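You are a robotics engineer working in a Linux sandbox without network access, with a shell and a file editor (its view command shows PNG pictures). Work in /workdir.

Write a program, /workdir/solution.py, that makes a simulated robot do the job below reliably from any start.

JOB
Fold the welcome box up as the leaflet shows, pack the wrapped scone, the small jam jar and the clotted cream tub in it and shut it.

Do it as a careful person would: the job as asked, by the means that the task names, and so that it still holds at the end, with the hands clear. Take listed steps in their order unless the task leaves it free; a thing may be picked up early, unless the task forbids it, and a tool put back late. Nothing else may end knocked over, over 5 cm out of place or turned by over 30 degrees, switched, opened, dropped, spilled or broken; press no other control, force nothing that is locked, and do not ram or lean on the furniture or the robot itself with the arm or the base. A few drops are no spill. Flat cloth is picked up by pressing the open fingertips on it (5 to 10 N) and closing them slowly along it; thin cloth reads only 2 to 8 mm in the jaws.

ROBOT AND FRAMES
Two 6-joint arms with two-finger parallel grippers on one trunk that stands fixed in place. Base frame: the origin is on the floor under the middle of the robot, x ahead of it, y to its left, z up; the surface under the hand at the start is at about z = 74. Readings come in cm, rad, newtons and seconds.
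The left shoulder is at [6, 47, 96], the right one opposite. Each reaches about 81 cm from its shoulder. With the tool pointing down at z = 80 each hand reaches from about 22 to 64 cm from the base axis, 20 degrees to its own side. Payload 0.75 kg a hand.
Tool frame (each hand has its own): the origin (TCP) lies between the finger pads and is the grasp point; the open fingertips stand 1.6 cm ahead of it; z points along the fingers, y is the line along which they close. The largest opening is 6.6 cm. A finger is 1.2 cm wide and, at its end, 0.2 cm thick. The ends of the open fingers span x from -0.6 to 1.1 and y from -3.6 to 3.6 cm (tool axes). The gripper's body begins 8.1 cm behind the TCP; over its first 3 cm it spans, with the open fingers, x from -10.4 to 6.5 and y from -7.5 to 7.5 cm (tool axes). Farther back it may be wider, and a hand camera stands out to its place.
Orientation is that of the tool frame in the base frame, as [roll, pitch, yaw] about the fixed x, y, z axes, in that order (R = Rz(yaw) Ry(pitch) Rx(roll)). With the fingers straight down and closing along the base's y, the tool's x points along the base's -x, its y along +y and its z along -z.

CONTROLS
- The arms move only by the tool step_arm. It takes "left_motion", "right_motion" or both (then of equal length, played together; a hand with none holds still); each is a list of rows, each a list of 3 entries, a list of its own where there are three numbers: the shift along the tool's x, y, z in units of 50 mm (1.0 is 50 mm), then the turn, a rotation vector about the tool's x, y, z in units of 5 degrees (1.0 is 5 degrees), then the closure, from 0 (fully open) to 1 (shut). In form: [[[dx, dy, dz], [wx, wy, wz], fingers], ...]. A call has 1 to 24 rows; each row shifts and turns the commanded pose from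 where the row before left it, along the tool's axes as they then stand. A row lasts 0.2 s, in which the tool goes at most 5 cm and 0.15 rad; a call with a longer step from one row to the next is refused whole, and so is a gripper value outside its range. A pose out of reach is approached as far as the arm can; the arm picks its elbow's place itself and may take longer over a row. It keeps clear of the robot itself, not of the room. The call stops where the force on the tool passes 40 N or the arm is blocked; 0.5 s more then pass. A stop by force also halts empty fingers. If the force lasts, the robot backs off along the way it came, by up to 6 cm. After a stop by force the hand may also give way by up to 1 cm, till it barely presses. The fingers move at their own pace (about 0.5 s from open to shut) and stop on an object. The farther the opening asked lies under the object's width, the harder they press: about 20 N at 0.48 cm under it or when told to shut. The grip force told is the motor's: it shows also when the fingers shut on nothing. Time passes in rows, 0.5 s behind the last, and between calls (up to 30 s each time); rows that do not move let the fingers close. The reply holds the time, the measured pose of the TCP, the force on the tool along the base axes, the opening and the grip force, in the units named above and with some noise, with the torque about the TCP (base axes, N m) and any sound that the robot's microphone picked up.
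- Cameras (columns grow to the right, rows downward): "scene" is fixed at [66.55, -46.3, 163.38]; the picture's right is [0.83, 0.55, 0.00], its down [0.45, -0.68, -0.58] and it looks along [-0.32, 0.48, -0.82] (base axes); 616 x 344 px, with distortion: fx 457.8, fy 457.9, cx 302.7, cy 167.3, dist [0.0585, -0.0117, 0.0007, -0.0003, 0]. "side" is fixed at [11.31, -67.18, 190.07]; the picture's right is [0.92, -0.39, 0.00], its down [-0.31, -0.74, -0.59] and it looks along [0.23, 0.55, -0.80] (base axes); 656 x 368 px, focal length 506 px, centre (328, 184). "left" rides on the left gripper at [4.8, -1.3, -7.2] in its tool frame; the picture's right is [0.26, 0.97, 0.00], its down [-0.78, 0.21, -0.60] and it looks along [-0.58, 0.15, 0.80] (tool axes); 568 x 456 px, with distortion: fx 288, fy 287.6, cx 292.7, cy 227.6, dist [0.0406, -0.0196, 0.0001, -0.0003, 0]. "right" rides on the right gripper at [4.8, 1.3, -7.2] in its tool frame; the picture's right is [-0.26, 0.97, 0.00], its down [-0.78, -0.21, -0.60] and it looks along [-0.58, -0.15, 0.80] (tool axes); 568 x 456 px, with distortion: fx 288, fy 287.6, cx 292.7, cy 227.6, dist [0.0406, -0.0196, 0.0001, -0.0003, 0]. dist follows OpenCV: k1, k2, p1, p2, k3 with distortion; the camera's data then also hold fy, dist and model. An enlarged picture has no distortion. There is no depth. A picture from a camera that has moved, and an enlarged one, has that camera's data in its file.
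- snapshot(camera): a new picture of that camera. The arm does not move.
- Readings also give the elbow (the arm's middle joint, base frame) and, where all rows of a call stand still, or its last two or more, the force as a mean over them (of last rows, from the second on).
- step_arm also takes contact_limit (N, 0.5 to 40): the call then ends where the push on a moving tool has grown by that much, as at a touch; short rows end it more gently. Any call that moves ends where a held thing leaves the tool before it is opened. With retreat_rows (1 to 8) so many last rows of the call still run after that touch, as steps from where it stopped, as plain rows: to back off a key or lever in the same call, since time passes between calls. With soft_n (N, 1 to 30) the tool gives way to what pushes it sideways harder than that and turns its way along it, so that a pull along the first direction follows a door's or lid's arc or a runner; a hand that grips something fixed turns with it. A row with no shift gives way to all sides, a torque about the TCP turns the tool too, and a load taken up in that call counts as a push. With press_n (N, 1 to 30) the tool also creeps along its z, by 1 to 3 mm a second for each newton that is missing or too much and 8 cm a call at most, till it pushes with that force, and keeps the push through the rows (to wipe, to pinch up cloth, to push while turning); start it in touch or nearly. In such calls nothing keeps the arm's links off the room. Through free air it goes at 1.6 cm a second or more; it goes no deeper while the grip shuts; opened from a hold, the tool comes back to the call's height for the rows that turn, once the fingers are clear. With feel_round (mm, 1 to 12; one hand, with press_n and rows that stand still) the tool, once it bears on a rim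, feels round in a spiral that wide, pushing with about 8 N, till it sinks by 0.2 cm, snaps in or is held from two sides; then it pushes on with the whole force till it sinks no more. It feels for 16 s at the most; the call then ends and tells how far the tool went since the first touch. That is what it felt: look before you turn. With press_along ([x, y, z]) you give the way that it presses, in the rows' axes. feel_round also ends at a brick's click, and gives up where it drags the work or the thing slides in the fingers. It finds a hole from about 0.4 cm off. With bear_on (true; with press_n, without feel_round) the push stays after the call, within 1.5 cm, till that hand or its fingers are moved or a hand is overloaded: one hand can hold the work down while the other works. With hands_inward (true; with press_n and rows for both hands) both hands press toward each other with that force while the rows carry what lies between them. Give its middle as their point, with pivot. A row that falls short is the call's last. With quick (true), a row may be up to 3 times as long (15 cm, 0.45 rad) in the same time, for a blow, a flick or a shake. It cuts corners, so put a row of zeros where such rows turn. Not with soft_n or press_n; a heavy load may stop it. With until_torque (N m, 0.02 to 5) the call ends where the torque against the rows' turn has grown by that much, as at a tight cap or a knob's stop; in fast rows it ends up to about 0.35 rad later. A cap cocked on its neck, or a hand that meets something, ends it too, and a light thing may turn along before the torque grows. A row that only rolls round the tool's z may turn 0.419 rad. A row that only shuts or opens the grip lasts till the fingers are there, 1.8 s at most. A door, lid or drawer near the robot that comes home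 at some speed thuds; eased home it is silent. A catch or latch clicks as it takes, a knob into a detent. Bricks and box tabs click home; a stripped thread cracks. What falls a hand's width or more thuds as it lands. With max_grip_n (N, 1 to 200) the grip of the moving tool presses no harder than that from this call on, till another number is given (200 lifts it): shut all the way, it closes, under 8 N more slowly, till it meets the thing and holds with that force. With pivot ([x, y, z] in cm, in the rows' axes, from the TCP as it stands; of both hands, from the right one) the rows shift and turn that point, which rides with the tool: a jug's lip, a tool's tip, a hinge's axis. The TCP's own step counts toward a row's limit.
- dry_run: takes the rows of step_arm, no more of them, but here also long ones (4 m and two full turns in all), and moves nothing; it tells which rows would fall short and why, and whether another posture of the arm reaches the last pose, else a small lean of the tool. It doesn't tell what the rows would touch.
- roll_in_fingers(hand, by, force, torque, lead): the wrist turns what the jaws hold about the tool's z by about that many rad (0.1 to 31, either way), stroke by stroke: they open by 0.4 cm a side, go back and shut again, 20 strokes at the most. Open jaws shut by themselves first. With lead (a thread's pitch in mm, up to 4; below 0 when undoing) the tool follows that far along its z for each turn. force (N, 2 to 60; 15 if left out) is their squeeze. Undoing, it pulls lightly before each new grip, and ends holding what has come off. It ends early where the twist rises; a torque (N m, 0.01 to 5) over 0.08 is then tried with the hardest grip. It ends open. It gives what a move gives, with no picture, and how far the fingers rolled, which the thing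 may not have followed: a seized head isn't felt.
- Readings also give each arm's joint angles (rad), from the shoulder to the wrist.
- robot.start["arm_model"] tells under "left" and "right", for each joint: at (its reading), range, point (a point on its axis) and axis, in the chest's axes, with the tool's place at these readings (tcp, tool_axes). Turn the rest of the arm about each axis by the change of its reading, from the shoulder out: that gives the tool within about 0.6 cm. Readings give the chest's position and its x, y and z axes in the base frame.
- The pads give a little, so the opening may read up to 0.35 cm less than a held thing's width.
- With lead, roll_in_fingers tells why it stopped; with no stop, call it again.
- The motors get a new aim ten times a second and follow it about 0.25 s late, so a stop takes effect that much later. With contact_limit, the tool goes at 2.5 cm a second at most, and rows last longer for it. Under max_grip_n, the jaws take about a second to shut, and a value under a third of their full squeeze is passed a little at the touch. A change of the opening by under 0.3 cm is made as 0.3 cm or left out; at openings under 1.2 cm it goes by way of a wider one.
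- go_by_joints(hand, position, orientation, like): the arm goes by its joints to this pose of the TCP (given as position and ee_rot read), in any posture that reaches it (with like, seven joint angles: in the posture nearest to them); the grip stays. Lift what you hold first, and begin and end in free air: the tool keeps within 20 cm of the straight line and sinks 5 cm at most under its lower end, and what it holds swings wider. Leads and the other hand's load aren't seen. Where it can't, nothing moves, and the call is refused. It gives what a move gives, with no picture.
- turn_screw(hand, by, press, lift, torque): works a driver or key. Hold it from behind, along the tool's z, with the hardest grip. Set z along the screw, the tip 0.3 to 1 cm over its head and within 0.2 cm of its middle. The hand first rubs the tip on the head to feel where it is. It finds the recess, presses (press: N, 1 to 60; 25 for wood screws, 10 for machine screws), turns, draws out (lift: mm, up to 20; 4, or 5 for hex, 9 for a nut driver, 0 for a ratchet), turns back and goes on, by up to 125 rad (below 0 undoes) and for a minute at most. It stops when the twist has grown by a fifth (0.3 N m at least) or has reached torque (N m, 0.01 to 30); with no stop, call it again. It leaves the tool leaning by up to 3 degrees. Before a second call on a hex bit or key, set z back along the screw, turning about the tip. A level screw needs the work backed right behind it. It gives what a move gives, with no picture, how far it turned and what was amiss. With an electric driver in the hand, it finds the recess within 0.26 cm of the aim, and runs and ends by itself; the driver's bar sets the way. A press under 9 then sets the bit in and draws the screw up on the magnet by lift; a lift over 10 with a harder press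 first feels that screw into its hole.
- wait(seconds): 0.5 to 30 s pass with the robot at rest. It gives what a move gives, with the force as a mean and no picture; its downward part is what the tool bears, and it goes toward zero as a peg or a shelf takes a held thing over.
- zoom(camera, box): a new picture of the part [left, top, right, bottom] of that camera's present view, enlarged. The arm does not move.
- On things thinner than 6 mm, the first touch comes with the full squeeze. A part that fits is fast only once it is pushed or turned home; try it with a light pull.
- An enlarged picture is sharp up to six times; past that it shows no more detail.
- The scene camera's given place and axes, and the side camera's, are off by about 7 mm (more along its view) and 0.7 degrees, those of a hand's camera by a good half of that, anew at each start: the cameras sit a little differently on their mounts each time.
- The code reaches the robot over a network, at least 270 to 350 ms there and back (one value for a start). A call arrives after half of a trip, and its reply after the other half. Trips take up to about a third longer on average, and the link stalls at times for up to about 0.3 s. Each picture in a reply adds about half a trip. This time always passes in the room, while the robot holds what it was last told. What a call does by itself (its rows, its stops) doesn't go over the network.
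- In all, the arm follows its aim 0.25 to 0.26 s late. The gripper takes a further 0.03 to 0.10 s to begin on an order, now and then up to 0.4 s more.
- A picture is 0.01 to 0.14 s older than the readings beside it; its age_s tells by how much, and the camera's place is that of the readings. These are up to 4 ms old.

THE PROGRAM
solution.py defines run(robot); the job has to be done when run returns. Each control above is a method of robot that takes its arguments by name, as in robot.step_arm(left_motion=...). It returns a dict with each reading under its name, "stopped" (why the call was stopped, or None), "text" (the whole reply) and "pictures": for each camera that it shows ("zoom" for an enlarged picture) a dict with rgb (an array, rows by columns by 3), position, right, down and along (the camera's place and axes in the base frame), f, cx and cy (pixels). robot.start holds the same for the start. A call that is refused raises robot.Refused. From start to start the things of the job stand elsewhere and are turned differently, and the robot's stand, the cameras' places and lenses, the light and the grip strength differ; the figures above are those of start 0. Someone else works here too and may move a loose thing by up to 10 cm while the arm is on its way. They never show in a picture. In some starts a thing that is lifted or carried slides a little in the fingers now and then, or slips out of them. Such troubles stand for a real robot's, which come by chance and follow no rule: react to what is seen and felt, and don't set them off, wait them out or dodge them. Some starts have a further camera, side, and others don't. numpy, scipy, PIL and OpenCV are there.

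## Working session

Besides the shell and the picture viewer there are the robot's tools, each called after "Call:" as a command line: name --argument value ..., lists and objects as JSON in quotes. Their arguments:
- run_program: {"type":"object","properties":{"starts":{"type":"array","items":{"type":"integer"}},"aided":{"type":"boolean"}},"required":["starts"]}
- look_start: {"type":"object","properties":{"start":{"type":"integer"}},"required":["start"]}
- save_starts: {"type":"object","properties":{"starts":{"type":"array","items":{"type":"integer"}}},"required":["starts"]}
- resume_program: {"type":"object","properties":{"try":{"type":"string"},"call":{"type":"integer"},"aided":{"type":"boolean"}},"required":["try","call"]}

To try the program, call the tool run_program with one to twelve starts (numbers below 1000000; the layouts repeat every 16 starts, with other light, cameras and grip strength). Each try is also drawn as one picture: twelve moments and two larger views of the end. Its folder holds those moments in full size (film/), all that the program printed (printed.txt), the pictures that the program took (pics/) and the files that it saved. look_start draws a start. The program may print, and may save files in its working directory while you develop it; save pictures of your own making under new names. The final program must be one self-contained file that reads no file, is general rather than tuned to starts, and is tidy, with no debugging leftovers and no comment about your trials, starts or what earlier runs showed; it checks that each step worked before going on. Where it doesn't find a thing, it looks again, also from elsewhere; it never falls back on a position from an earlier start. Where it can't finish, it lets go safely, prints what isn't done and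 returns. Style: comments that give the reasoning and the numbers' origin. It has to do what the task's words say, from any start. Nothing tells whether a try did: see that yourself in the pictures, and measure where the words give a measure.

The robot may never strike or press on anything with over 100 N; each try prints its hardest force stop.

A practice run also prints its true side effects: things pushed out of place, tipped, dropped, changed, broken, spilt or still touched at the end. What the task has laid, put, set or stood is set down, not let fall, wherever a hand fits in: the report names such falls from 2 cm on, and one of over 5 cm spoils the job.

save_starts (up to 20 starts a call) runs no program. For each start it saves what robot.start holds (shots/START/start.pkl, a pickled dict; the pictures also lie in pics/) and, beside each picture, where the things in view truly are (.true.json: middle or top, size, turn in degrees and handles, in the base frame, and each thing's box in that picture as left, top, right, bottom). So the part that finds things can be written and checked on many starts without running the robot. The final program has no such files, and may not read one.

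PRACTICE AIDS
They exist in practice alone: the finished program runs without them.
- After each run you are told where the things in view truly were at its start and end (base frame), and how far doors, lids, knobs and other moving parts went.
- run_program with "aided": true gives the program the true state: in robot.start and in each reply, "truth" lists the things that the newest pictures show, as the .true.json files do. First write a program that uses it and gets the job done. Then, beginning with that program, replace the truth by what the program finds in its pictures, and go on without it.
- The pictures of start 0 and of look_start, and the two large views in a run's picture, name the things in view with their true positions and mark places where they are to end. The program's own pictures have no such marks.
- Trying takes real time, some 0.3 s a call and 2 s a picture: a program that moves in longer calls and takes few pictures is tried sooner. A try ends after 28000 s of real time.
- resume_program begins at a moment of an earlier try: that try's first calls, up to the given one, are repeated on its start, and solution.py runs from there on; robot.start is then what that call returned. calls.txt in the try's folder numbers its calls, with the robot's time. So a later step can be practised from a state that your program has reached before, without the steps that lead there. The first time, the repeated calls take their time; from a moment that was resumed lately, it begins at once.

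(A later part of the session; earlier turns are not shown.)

View /workdir/runs/093_start223/film.png

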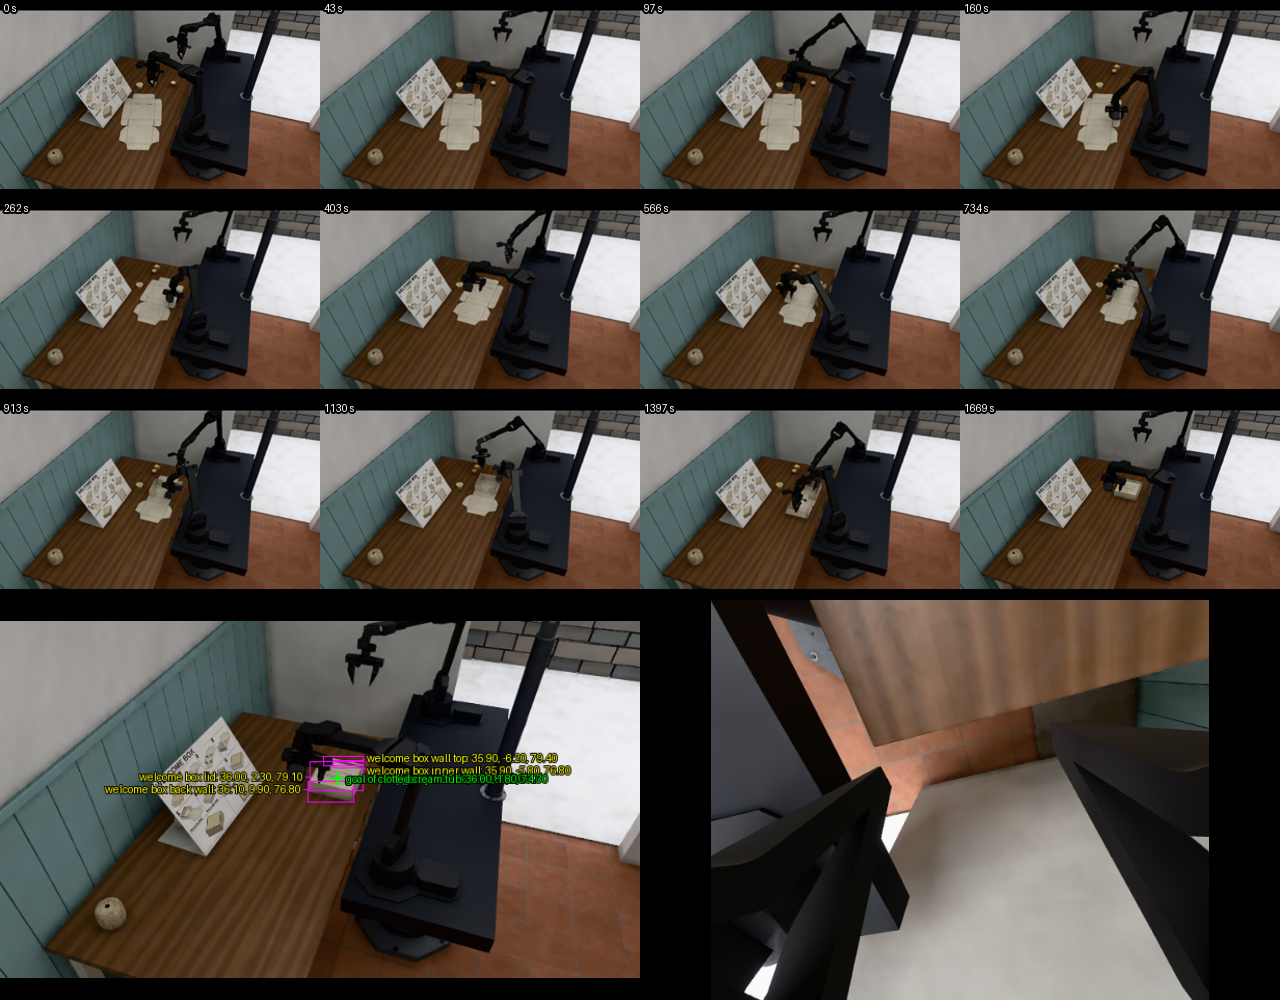

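```bash
cd /workdir && grep -n -i "left the tool" runs/093_*/calls.txt | cut -c1-260; head -c 600 runs/093_start223/calls.txt; echo; sed -n 1,520p solution.py
```

```text
1 0.3 s snapshot
2 4.1 s step_arm
3 7.6 s step_arm
4 8.0 s snapshot
5 10.1 s step_arm
6 10.5 s snapshot
7 14.4 s step_arm
8 14.9 s snapshot
9 17.2 s step_arm
10 17.5 s snapshot
11 19.5 s step_arm
12 19.9 s snapshot
13 21.9 s step_arm
14 22.2 s snapshot
15 24.6 s step_arm
16 25.0 s snapshot
17 27.6 s step_arm
18 28.1 s snapshot
19 30.9 s step_arm
20 31.2 s snapshot
21 33.4 s step_arm
22 33.8 s snapshot
23 37.5 s step_arm
24 37.9 s snapshot
25 39.3 s step_arm
26 42.8 s step_arm
27 48.6 s step_arm
28 49.0 s snapshot
29 51.2 s step_arm
30 51.6 s snapshot
31 55.5 s step_arm
32 55.8 s snapshot
33 58
"""Folds the welcome box, packs the scone, the jam jar and the cream tub in it, and shuts it.

The box is modelled as rigid panels on creases. After every step the hand cameras' pictures are
fitted with that model, and the next step is chosen from the folds that are seen. So a step that
did not work is done again, and a thing that was moved is found again.

The arms are soft and their readings are degrees off, while the card asks for a millimetre. So the
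arms are first calibrated on the flat blank, and every move makes up for sag and friction.

Units: cm, newtons, seconds; degrees for folds, headings and leans, radians for joints.
"""
import re
from collections import Counter
from contextlib import suppress
from copy import copy
from functools import partial
from itertools import product

import cv2
import numpy as np
from scipy import ndimage
from scipy.optimize import least_squares
from scipy.spatial.transform import Rotation

TABLE = 74.0    # the height of the table's top, from the robot's description
X, Y, UP = np.eye(3)


class Trouble(Exception):
    """A check showed that a step did not work."""


class Stopped(Trouble):
    """The robot ended a move early."""


# ---------------------------------------------------------------- geometry

def unit(v):
    v = np.asarray(v, float)
    return v / np.linalg.norm(v)


def cross(a, b):
    """Far quicker than numpy's for a single pair."""
    return np.array([a[1] * b[2] - a[2] * b[1], a[2] * b[0] - a[0] * b[2], a[0] * b[1] - a[1] * b[0]])


def about(axis, angle):
    """The rotation by angle (rad) about a unit axis."""
    x, y, z = axis
    c, s = np.cos(angle), np.sin(angle)
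    k = 1 - c
    return np.array([[c + k * x * x, k * x * y - s * z, k * x * z + s * y],
                     [k * x * y + s * z, c + k * y * y, k * y * z - s * x],
                     [k * x * z - s * y, k * y * z + s * x, c + k * z * z]])


def from_vector(w):
    angle = np.linalg.norm(w)
    return about(np.asarray(w) / angle, angle) if angle > 1e-12 else np.eye(3)


def to_vector(R):
    return Rotation.from_matrix(R).as_rotvec()


def nearest_rotation(M):
    u, _, vt = np.linalg.svd(np.asarray(M, float))
    return u @ vt


def sind(a):
    return np.sin(np.radians(a))


def cosd(a):
    return np.cos(np.radians(a))


def tool_axes(heading, lean_x=0.0, lean_y=0.0):
    """Tool axes for fingers pointing down, with the big camera sticking out toward heading and
    the gripper's body leant toward +x and +y (all in degrees)."""
    return (about((0, 1, 0), np.radians(lean_x)) @ about((1, 0, 0), -np.radians(lean_y))
            @ about(UP, np.radians(heading)) @ np.diag([-1.0, 1.0, -1.0]))


class Chain:
    """One arm's kinematics. The third of the seven joints told is a dummy that never turns."""

    USED = [0, 1, 3, 4, 5, 6]

    def __init__(self, model, chest):
        self.q0 = np.array(model["at"])[self.USED]
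        self.limits = np.array(model["range"])[self.USED]
        self.points = np.array(model["point"])[self.USED] + chest
        self.axes = np.array([unit(model["axis"][j]) for j in self.USED])
        self.p0 = np.array(model["tcp"]) + chest
        self.R0 = nearest_rotation(np.array(model["tool_axes"]).T)

    def links(self, q):
        """The tool's place and axes, and each joint's point and axis."""
        R, t = np.eye(3), np.zeros(3)
        points, axes = np.empty((6, 3)), np.empty((6, 3))
        for j in range(6):
            points[j], axes[j] = R @ self.points[j] + t, R @ self.axes[j]
            R = R @ about(self.axes[j], q[j] - self.q0[j])
            t = points[j] - R @ self.points[j]
        return R @ self.p0 + t, R @ self.R0, points, axes

    def pose(self, q):
        return self.links(q)[:2]

    def solve(self, p, R, q):
        """Damped Newton steps from q; gives the joint angles and what is left of the error (cm)."""
        q = np.array(q, float)
        for _ in range(60):
            at, axes_at, points, axes = self.links(q)
            # A radian counts as 20 cm, the length of the hand.
            error = np.r_[p - at, 20 * to_vector(R @ axes_at.T)]
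            if np.linalg.norm(error) < 2e-3:
                break
            J = np.vstack([np.cross(axes, at - points).T, 20 * axes.T])
            step = np.linalg.solve(J.T @ J + 0.2 * np.eye(6), J.T @ error)
            q = np.clip(q + step * min(1, 0.4 / (np.abs(step).max() + 1e-9)), *self.limits.T)
        return q, np.linalg.norm(error)


# ---------------------------------------------------------------- arms

# The widest opening, and the middle of the fingers' ends in the tool frame, from the gripper's description.
OPEN = 6.6
TIP = np.array([0.3, 0.0, 1.65])
# The joints' stiffness (N cm / rad), and the lag (rad) by which they trail their aim against friction.
# Both are properties of the arm, measured as the readings' offset from the aim with and without load.
STIFFNESS = np.array([15000.0, 20000.0, 35000.0, 4500.0, 12000.0, 1500.0])
FRICTION = np.array([0.0025, 0.017, 0.0077, 0.0025, 0.0033, 0.0025])
# Balls that cover the open hand, in the tool frame: x, y, z and radius. They keep the hands apart.
HAND = np.array([(0.3, s * y, z, r) for s in (-1, 1) for y, z, r in ((3.4, 0.7, 1.0), (3.9, -1.8, 1.8), (4.5, -5, 2.8), (5.5, -8.8, 2.6))]
                + [(0, 0, -9, 3), (0, 0, -13, 4), (0, 0, -19, 4.5), (-5, 0, -12, 3), (-9, 0, -11.7, 3.5), (5, 0, -8, 2.4)])
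# The corners of the open fingers' ends and bases, the wrist and both cameras, in the tool frame.
HULL = np.array([(x, y, z) for xs, half, zs in (((-0.2, 0.8), 3.5, (1.65,)), ((-2.5, 3.1), 7.5, (-7.5, -10)), ((-4, 4), 4, (-22,)),
                                               ((-11.5, -7), 2.3, (-9, -14)), ((6.3,), 2.3, (-6.5, -9)))
                 for x in xs for y in (-half, half) for z in zs])
# The hands keep between the robot's platform, which ends at x = 16.5, and the leaflet at the table's back.
NEAR_X, FAR_X = 19.0, 52.0
# The wrist, 20 cm behind the tool, gets at most 59 cm from the shoulder.
REACH = 57.5


def extent(p, R):
    """How far a hand reaches toward the leaflet, which leans back by 20 degrees, and downward."""
    hull = p + HULL @ R.T
    return np.array([(hull[:, 0] - 0.36 * (hull[:, 2] - TABLE)).max(), -hull[:, 2].min()])


def told_pose(reply, name):
    """A tool's pose as the robot reads it."""
    return np.array(reply[name + "_position"]), Rotation.from_euler("xyz", reply[name + "_ee_rot"]).as_matrix()


class Way:
    """A waypoint: the tool's pose, the opening (cm) and the force (N) to push with."""

    def __init__(self, p, R, width, push=(0, 0, 0), shut=False):
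        self.p, self.R, self.width, self.shut = np.array(p, float), R, width, shut
        self.push = np.array(push, float)

    def moved(self, by):
        return Way(self.p + by, self.R, self.width, shut=self.shut)

    def back(self, by):
        return self.moved(-by * self.R[:, 2])


class Arm:
    """One arm: where it is wanted, and the aim that its soft joints need to get there."""

    def __init__(self, name, start):
        self.name = name
        self.side = 1 if name == "left" else -1
        self.chain = Chain(start["arm_model"][name], np.round(start["chest position"]))
        self.zero = np.zeros(6)           # true joint angles less their readings
        self.longer = 0.0                 # how much farther the fingers reach than the readings tell
        self.q = self.chain.q0.copy()     # the readings wanted
        self.read = self.q.copy()
        self.width, self.closure, self.push = OPEN, 0.0, np.zeros(3)
        # At the start the robot aims straight down, and the hand hangs about 0.5 cm under that aim.
        self.aim = (self.chain.p0 + 0.5 * UP, tool_axes(0))
        self.loaded = self.q.copy()
        self.sense = np.zeros(6)          # the way each joint last went, -1 to 1
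        self.trim = np.zeros(6)           # a measured correction of the aim
        self.command = self.q.copy()      # the joint angles aimed at
        p, R = told_pose(start, name)
        eye, camera = given_pose(start["pictures"][name])
        # The camera's place and axes in the tool frame as told, and its shift and turn from there.
        self.mount, self.mount_error = ((eye - p) @ R, R.T @ camera), np.zeros(6)
        self.balance = None               # the camera's white balance
        self.checks = 1                   # how often the robot's own aim was checked against the readings

    def pose(self, q=None):
        """Where the tool truly is at these joint readings, or at the last ones."""
        p, R = self.chain.pose((self.read if q is None else q) + self.zero)
        return p + self.longer * R[:, 2], R

    def camera(self, q=None):
        p, R = self.chain.pose((self.read if q is None else q) + self.zero)
        return p + R @ (self.mount[0] + self.mount_error[:3]), R @ from_vector(self.mount_error[3:]) @ self.mount[1]

    def balls(self, q):
        """Middles and radii of balls that cover the hand and the forearm."""
        p, R, points, _ = self.chain.links(q + self.zero)
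        return np.r_[p + HAND[:, :3] @ R.T, np.linspace(points[4], points[2], 7)], np.r_[HAND[:, 3], np.full(7, 4.5)]

    def gap(self, q, other):
        """How near this arm comes to the other one at these joint angles."""
        (a, r), (b, s) = self.balls(q), other.balls(other.q)
        return (np.linalg.norm(a[:, None] - b, axis=2) - r[:, None] - s).min()

    def tip(self):
        p, R = self.pose()
        return p + R @ TIP

    def way(self):
        """The waypoint that the arm was last sent to."""
        return Way(*self.pose(self.q), self.width, self.push, self.closure == 1 and self.width > 0)

    def solve(self, way, q):
        q, error = self.chain.solve(way.p - self.longer * way.R[:, 2], way.R, q + self.zero)
        return q - self.zero, error

    def stretch(self, way):
        """From the shoulder to the wrist."""
        return way.p - 20 * way.R[:, 2] - self.chain.points[1]

    def posture(self, way):
        """Joint angles for a pose with the wrist bent the usual way, or None if out of reach."""
        to = self.stretch(way)
        waist = np.arctan2(-self.side * to[1], to[0])
        for roll in (0.0, 2.0, -2.0):
            seed = np.array([waist * np.sign(self.chain.q0[0]), 0.5, 1.2, 0.0, 1.3, roll])
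            q, error = self.solve(way, seed)
            if error < 0.05 and q[4] > 0:
                return q
        return None

    def reaches(self, way):
        return np.linalg.norm(self.stretch(way)) < REACH and self.posture(way) is not None

    def row(self, q, closure, push):
        """The step_arm row that brings the joints to q while the fingertips push with that force."""
        p, R, points, axes = self.chain.links(q)
        loaded = q + np.cross(axes, p + R @ TIP - points) @ push / STIFFNESS
        self.sense = np.clip(self.sense + (loaded - self.loaded) / 0.0005, -1, 1)
        # The motors make up for most of the arm's weight. What is left bends each joint in
        # proportion to the weight's lever (cm), which also adds to the shoulder's friction.
        hand = p - 14 * R[:, 2]
        lever = [cross(at - points[j], UP) @ axes[j]
                 for j, at in ((1, hand), (1, points[2]), (2, hand), (5, hand - 9 * R[:, 0]))]
        sag = 1e-3 * np.array([0, 0.24 * lever[0] + 0.2 * lever[1], 0.12 * lever[2], 0, 0, 0.4 * lever[3]])
        friction = FRICTION + np.array([0, 3e-4 * (abs(lever[0]) - 40), 0, 0, 0, 0])
        self.command = loaded + sag + self.sense * friction + self.trim
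        p, R = self.chain.pose(self.command)
        p0, R0 = self.aim
        # A row may go 5 cm and 0.15 rad, and is told in units of 5 cm and 5 degrees.
        shift, turn = R0.T @ (p - p0), to_vector(R0.T @ R)
        shift *= min(1, 4.95 / (np.linalg.norm(shift) + 1e-9))
        turn *= min(1, 0.148 / (np.linalg.norm(turn) + 1e-9))
        self.aim = (p0 + R0 @ shift, R0 @ from_vector(turn))
        self.q, self.loaded, self.closure, self.push = q, loaded, closure, push
        return [(shift / 5).tolist(), np.degrees(turn / 5).tolist(), float(np.clip(closure, 0, 1))]

    def line(self, ways, speed=3.5):
        """Steps (q, closure, push) along straight lines through the waypoints; speed in cm a row."""
        steps, q, last, closure = [], self.q, self.way(), self.closure
        for way in ways:
            turn = to_vector(last.R.T @ way.R)
            goal = 1.0 if way.shut else 1 - way.width / OPEN
            count = int(np.ceil(max(np.linalg.norm(way.p - last.p) / speed,
                                    np.linalg.norm(turn) / min(0.12, 0.04 + 0.05 * speed),
                                    np.linalg.norm(way.push - last.push) / 4, abs(goal - closure) / 0.35, 1e-3)))
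            for f in np.arange(1, count + 1) / count:
                q, error = self.solve(Way(last.p + f * (way.p - last.p), last.R @ from_vector(f * turn), 0), q)
                if error > 0.15:
                    raise Trouble(f"the {self.name} hand cannot reach {np.round(way.p).tolist()}")
                steps.append((q, closure + f * (goal - closure), last.push + f * (way.push - last.push)))
            last, closure = way, goal
        self.width = last.width
        return steps

    def swing(self, way):
        """Steps to a waypoint with all joints turning evenly, for long moves through free air."""
        q = self.posture(way)
        if q is None:
            raise Trouble(f"the {self.name} hand cannot reach {np.round(way.p).tolist()}")
        poses = [self.pose(self.q + f * (q - self.q)) for f in np.linspace(0, 1, 9)]
        count = int(np.ceil(8 * max(max(np.linalg.norm(b[0] - a[0]) / 4.0,
                                        np.linalg.norm(to_vector(a[1].T @ b[1])) / 0.135)
                                    for a, b in zip(poses, poses[1:])) + 1e-3))
        steps, goal, self.width = [], 1.0 if way.shut else 1 - way.width / OPEN, way.width
        # On its way the hand comes no lower and no nearer to the leaflet than at its ends.
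        bounds = np.max([extent(*poses[0]), extent(*poses[-1]), (FAR_X - 2, -np.inf)], 0)
        for f in np.arange(1, count + 1) / count:
            between = self.q + f * (q - self.q)
            p, R = self.pose(between)
            far, low = np.maximum(extent(p, R) - bounds, 0)
            steps.append((self.solve(Way(p + (-far, 0, low), R, 0), between)[0],
                          self.closure + f * (goal - self.closure), np.zeros(3)))
        return steps


class Rig:
    """Both arms, and all calls to the robot."""

    def __init__(self, robot):
        self.robot, self.reply, self.heard = robot, robot.start, ""
        self.left, self.right = Arm("left", robot.start), Arm("right", robot.start)
        self.arms = (self.left, self.right)

    def took(self, reply):
        self.reply = reply
        self.heard += str(reply.get("heard", ""))
        for arm in self.arms:
            # The angles are told to 0.001 rad, 0.05 cm at the hand; the hand's place is told more finely.
            q = np.array(reply[arm.name + "_joint angles"])[Chain.USED]
            p, _, points, axes = arm.chain.links(q)
            J = np.cross(axes, p - points).T
            arm.read = q + J.T @ np.linalg.solve(J @ J.T + 400 * np.eye(3), told_pose(self.reply, arm.name)[0] - p)
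        return reply

    def opening(self, arm):
        return self.reply[arm.name + "_width"]

    def restart(self, arm):
        """After a move that ended early, the robot aims at about where the hand is."""
        arm.aim, arm.q, arm.loaded = told_pose(self.reply, arm.name), arm.read.copy(), arm.read.copy()
        arm.push, arm.sense, arm.checks = np.zeros(3), np.zeros(6), 0

    def play(self, paths, loose=False, **options):
        """Plays {arm: steps} together; the shorter path waits at its end. The robot stops when a thing
        leaves the fingers. Where they only bend card between them (loose), the move goes on from there."""
        first, count = 0, max(map(len, paths.values()), default=0)
        while first < count:
            rows = {arm.name + "_motion": [arm.row(*steps[min(k, len(steps) - 1)])
                                           for k in range(first, min(count, first + 24))]
                    for arm, steps in paths.items()}
            try:
                reply = self.took(self.robot.step_arm(**rows, **options))
            except self.robot.Refused as refusal:
                reply = {"stopped": str(refusal)}
            short = [f"{key}: {reply[key]}" for key in reply if "out of reach" in key]
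            if reply["stopped"] or short:
                for arm in self.arms if reply["stopped"] else paths:
                    self.restart(arm)
                slipped = re.search(r"row (\d+).*held thing left", reply["stopped"] or "")
                if not (loose and slipped):
                    raise Stopped(reply["stopped"] or short[0])
                first += max(1, int(slipped[1]) - 1)
            else:
                first += 24

    def move(self, arm, *ways, speed=3.5, **options):
        self.play({arm: arm.line(ways, speed)}, **options)

    def swing(self, goals):
        for arm in goals:
            arm.trim[:] = 0
        self.play({arm: arm.swing(way) for arm, way in goals.items()})
        for arm in goals:
            # Rows only tell changes. In free air, the readings show what the robot aims at.
            arm.checks = min(arm.checks + 1, 4)
            (p0, R0), (p, R) = arm.aim, arm.chain.pose(arm.command + arm.read - arm.q)
            arm.aim = (p0 + (p - p0) / arm.checks, R0 @ from_vector(to_vector(R0.T @ R) / arm.checks))

    def picture(self, arm=None):
        """A new picture from an arm's camera or from the scene camera."""
        name = arm.name if arm else "scene"
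        data = self.robot.snapshot(camera=name)["pictures"][name]
        if arm is None:
            return Picture(data)
        # The picture comes without readings, but the camera's told place gives them.
        eye, camera = given_pose(data)
        R = camera @ arm.mount[1].T
        arm.read = arm.chain.solve(eye - R @ arm.mount[0], R, arm.read)[0]
        return Picture(data, arm.camera(), arm.balance)

    def rest(self, seconds):
        self.took(self.robot.wait(seconds=seconds))

    def settle(self, arm, tolerance=0.15):
        """In free air: corrects the aim by what the readings show."""
        if np.linalg.norm(arm.pose(arm.q)[0] - arm.pose()[0]) > tolerance:
            arm.trim += np.clip(arm.q - arm.read, -0.02, 0.02)
            self.play({arm: [(arm.q, arm.closure, arm.push)]})

    def squeeze(self, arm, newtons):
        """Shuts the fingers on something with this force and gives their opening."""
        self.play({arm: [(arm.q, 1.0, arm.push)] * 6}, loose=True, max_grip_n=newtons)
        arm.width = self.opening(arm)
        return arm.width


# ---------------------------------------------------------------- the box

# The box's frame stands on the table under the middle of its base: x across the box, away from
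# the robot, y toward the lid. The front is double: an outer wall, a narrow top, and an inner wall
# whose tabs snap into the base. All sizes are measured on the flat blank.
BOARD, AXIS_Z = 0.3, 0.14    # the card's thickness, and the height of the creases' axes
SIDE_X, WALL_Y, EAR_Y, WING_X = 8.65, 8.17, 7.82, 8.19    # where the creases lie
TOP_Y, INNER_Y, LID_Y, FLAP_Y = 13.47, 14.14, 13.47, 28.8


def mirrored(half):
    return half + [(-x, y) for x, y in half[::-1]]


def make_panels():
    """name: (parent, outline, a point of the crease, the direction from the crease into the panel)"""
    panels = {
        "base": (None, mirrored([(SIDE_X, -WALL_Y), (SIDE_X, WALL_Y)]), None, None),
        "front": ("base", mirrored([(8.66, -TOP_Y), (8.66, -WALL_Y)]), (0, -WALL_Y), (0, -1)),
        "top": ("front", mirrored([(8.28, -INNER_Y), (8.28, -TOP_Y)]), (0, -TOP_Y), (0, -1)),
        "inner": ("top", mirrored([(7.95, -19.12), (8.25, -INNER_Y)]), (0, -INNER_Y), (0, -1)),
        "back": ("base", mirrored([(8.55, WALL_Y), (8.55, LID_Y)]), (0, WALL_Y), (0, 1)),
        "lid": ("back", mirrored([(WING_X, LID_Y), (WING_X, FLAP_Y)]), (0, LID_Y), (0, 1)),
        "flap": ("lid", mirrored([(7.68, FLAP_Y), (6.5, 33.1)]), (0, FLAP_Y), (0, 1)),
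    }
    wing = [(WING_X, 14.0), (8.95, 14.2), (9.86, 14.77), (10.79, 15.78), (11.69, 17.17), (12.56, 18.9),
            (12.56, 26.25), (WING_X, 27.95)]
    side = [(SIDE_X, -EAR_Y), (13.78, -EAR_Y), (13.78, EAR_Y), (SIDE_X, EAR_Y)]
    ear = [(8.9, EAR_Y), (13.59, EAR_Y), (13.59, 11.71), (12.56, 13.73), (8.9, 13.73)]
    for s, name in ((-1, "near"), (1, "far")):
        panels[name + " side"] = ("base", [(s * x, y) for x, y in side[::s]], (s * SIDE_X, 0), (s, 0))
        panels[name + " wing"] = ("lid", [(s * x, y) for x, y in wing[::s]], (s * WING_X, 0), (s, 0))
        for e, end in ((-1, "front"), (1, "back")):
            panels[f"{name} {end} ear"] = (name + " side", [(s * x, e * y) for x, y in ear[::s * e]],
                                           (0, e * EAR_Y), (0, e))
    return panels


PANELS = make_panels()
NEAR_FAR = {-1: "near", 1: "far"}
FRONT_BACK = {-1: "front", 1: "back"}


class Box:
    """Where the box stands and how far each crease is folded (degrees)."""

    def __init__(self, x, y, yaw, folds=None):
        self.origin, self.yaw = np.array([x, y, TABLE]), yaw
        self.axes = about(UP, np.radians(yaw))
        self.folds = dict.fromkeys(PANELS, 0.0) | (folds or {})

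    def but(self, **folds):
        return Box(*self.origin[:2], self.yaw, self.folds | folds)

    def moved(self, by):
        return Box(*(self.origin[:2] + by[:2]), self.yaw, self.folds)

    def point(self, at):
        return self.origin + np.asarray(at, float) @ self.axes.T

    def local(self, p):
        return (np.asarray(p, float) - self.origin) @ self.axes

    def placing(self, name):
        """(R, t) that carry the panel from the flat blank to its place in the box's frame."""
        parent, _, crease, out = PANELS[name]
        if parent is None:
            return np.eye(3), np.zeros(3)
        R, t = self.placing(parent)
        turn, pivot = about((out[1], -out[0], 0), np.radians(self.folds[name])), np.array([*crease, AXIS_Z])
        return R @ turn, t + R @ (pivot - turn @ pivot)

    def on(self, name, flat):
        """Points given on the flat blank, in the box's frame."""
        R, t = self.placing(name)
        return np.asarray(flat, float) @ R.T + t

    def way(self, at, axes, width, finger=0, push=(0, 0, 0), shut=False):
        """A waypoint in the box's frame. At `at` is the middle of the fingertips or, with finger
        +1 or -1, the inner edge of the fingertip on that side of the tool's y."""
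        R = self.axes @ axes
        p = self.point(at) - R @ (TIP + (0, finger * width / 2, 0))
        return Way(p, R, width, self.axes @ np.array(push, float), shut)

    def touch(self, at, normal, axes, width, finger=0, newtons=0.0):
        """A waypoint at which a corner of the fingertip, 1 cm wide, bears on a face."""
        return self.way(at + normal * 0.5 * abs(normal @ axes[:, 0]), axes, width, finger, -normal * newtons)

    def outside(self, name, flat):
        """A point of the face that lay on the table, and that face's normal."""
        return self.on(name, (*flat, 0)), -self.placing(name)[0] @ UP

    def astride(self, first, second, push=(0, 0, 0)):
        """A waypoint with a fingertip at each of two points; the second lies farther toward the lid."""
        across = second - first
        axes = tool_axes(0, 0, -np.degrees(np.arctan2(across[2], across[1])))
        return self.way(second, axes, np.linalg.norm(across), 1, push)


# ---------------------------------------------------------------- pictures

class Picture:
    """A camera's picture, with the camera's place p and its axes R (right, down, along)."""

    def __init__(self, data, pose=None, balance=None):
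        self.p, self.R = pose or given_pose(data)
        self.focal = np.array([data["f"], data.get("fy", data["f"])], float)
        self.centre = np.array([data["cx"], data["cy"]], float)
        self.dist = np.array(data.get("dist", np.zeros(5)), float)
        rgb = cv2.GaussianBlur(np.asarray(data["rgb"], np.float32), (0, 0), 0.6)
        pixels = np.mgrid[:rgb.shape[0]:4, :rgb.shape[1]:4][::-1].transpose(1, 2, 0)
        x, y, _ = self.at_height(self.p + self.rays(pixels)).T
        table = ((NEAR_X + 4 < x) & (x < FAR_X + 2) & (-30 < y) & (y < 55)).reshape(pixels.shape[:2])
        self.balance = white_balance(rgb[::4, ::4][table]) if balance is None else balance
        self.rgb = rgb * np.float32(self.balance)
        self.kind = card_or_wood(self.rgb)
        # The leaflet and the floor look like card, so card tells something only where the table is behind it.
        self.support = self.kind * np.where(self.kind > 0, cv2.resize(np.float32(table), self.kind.shape[::-1]), 2)
```

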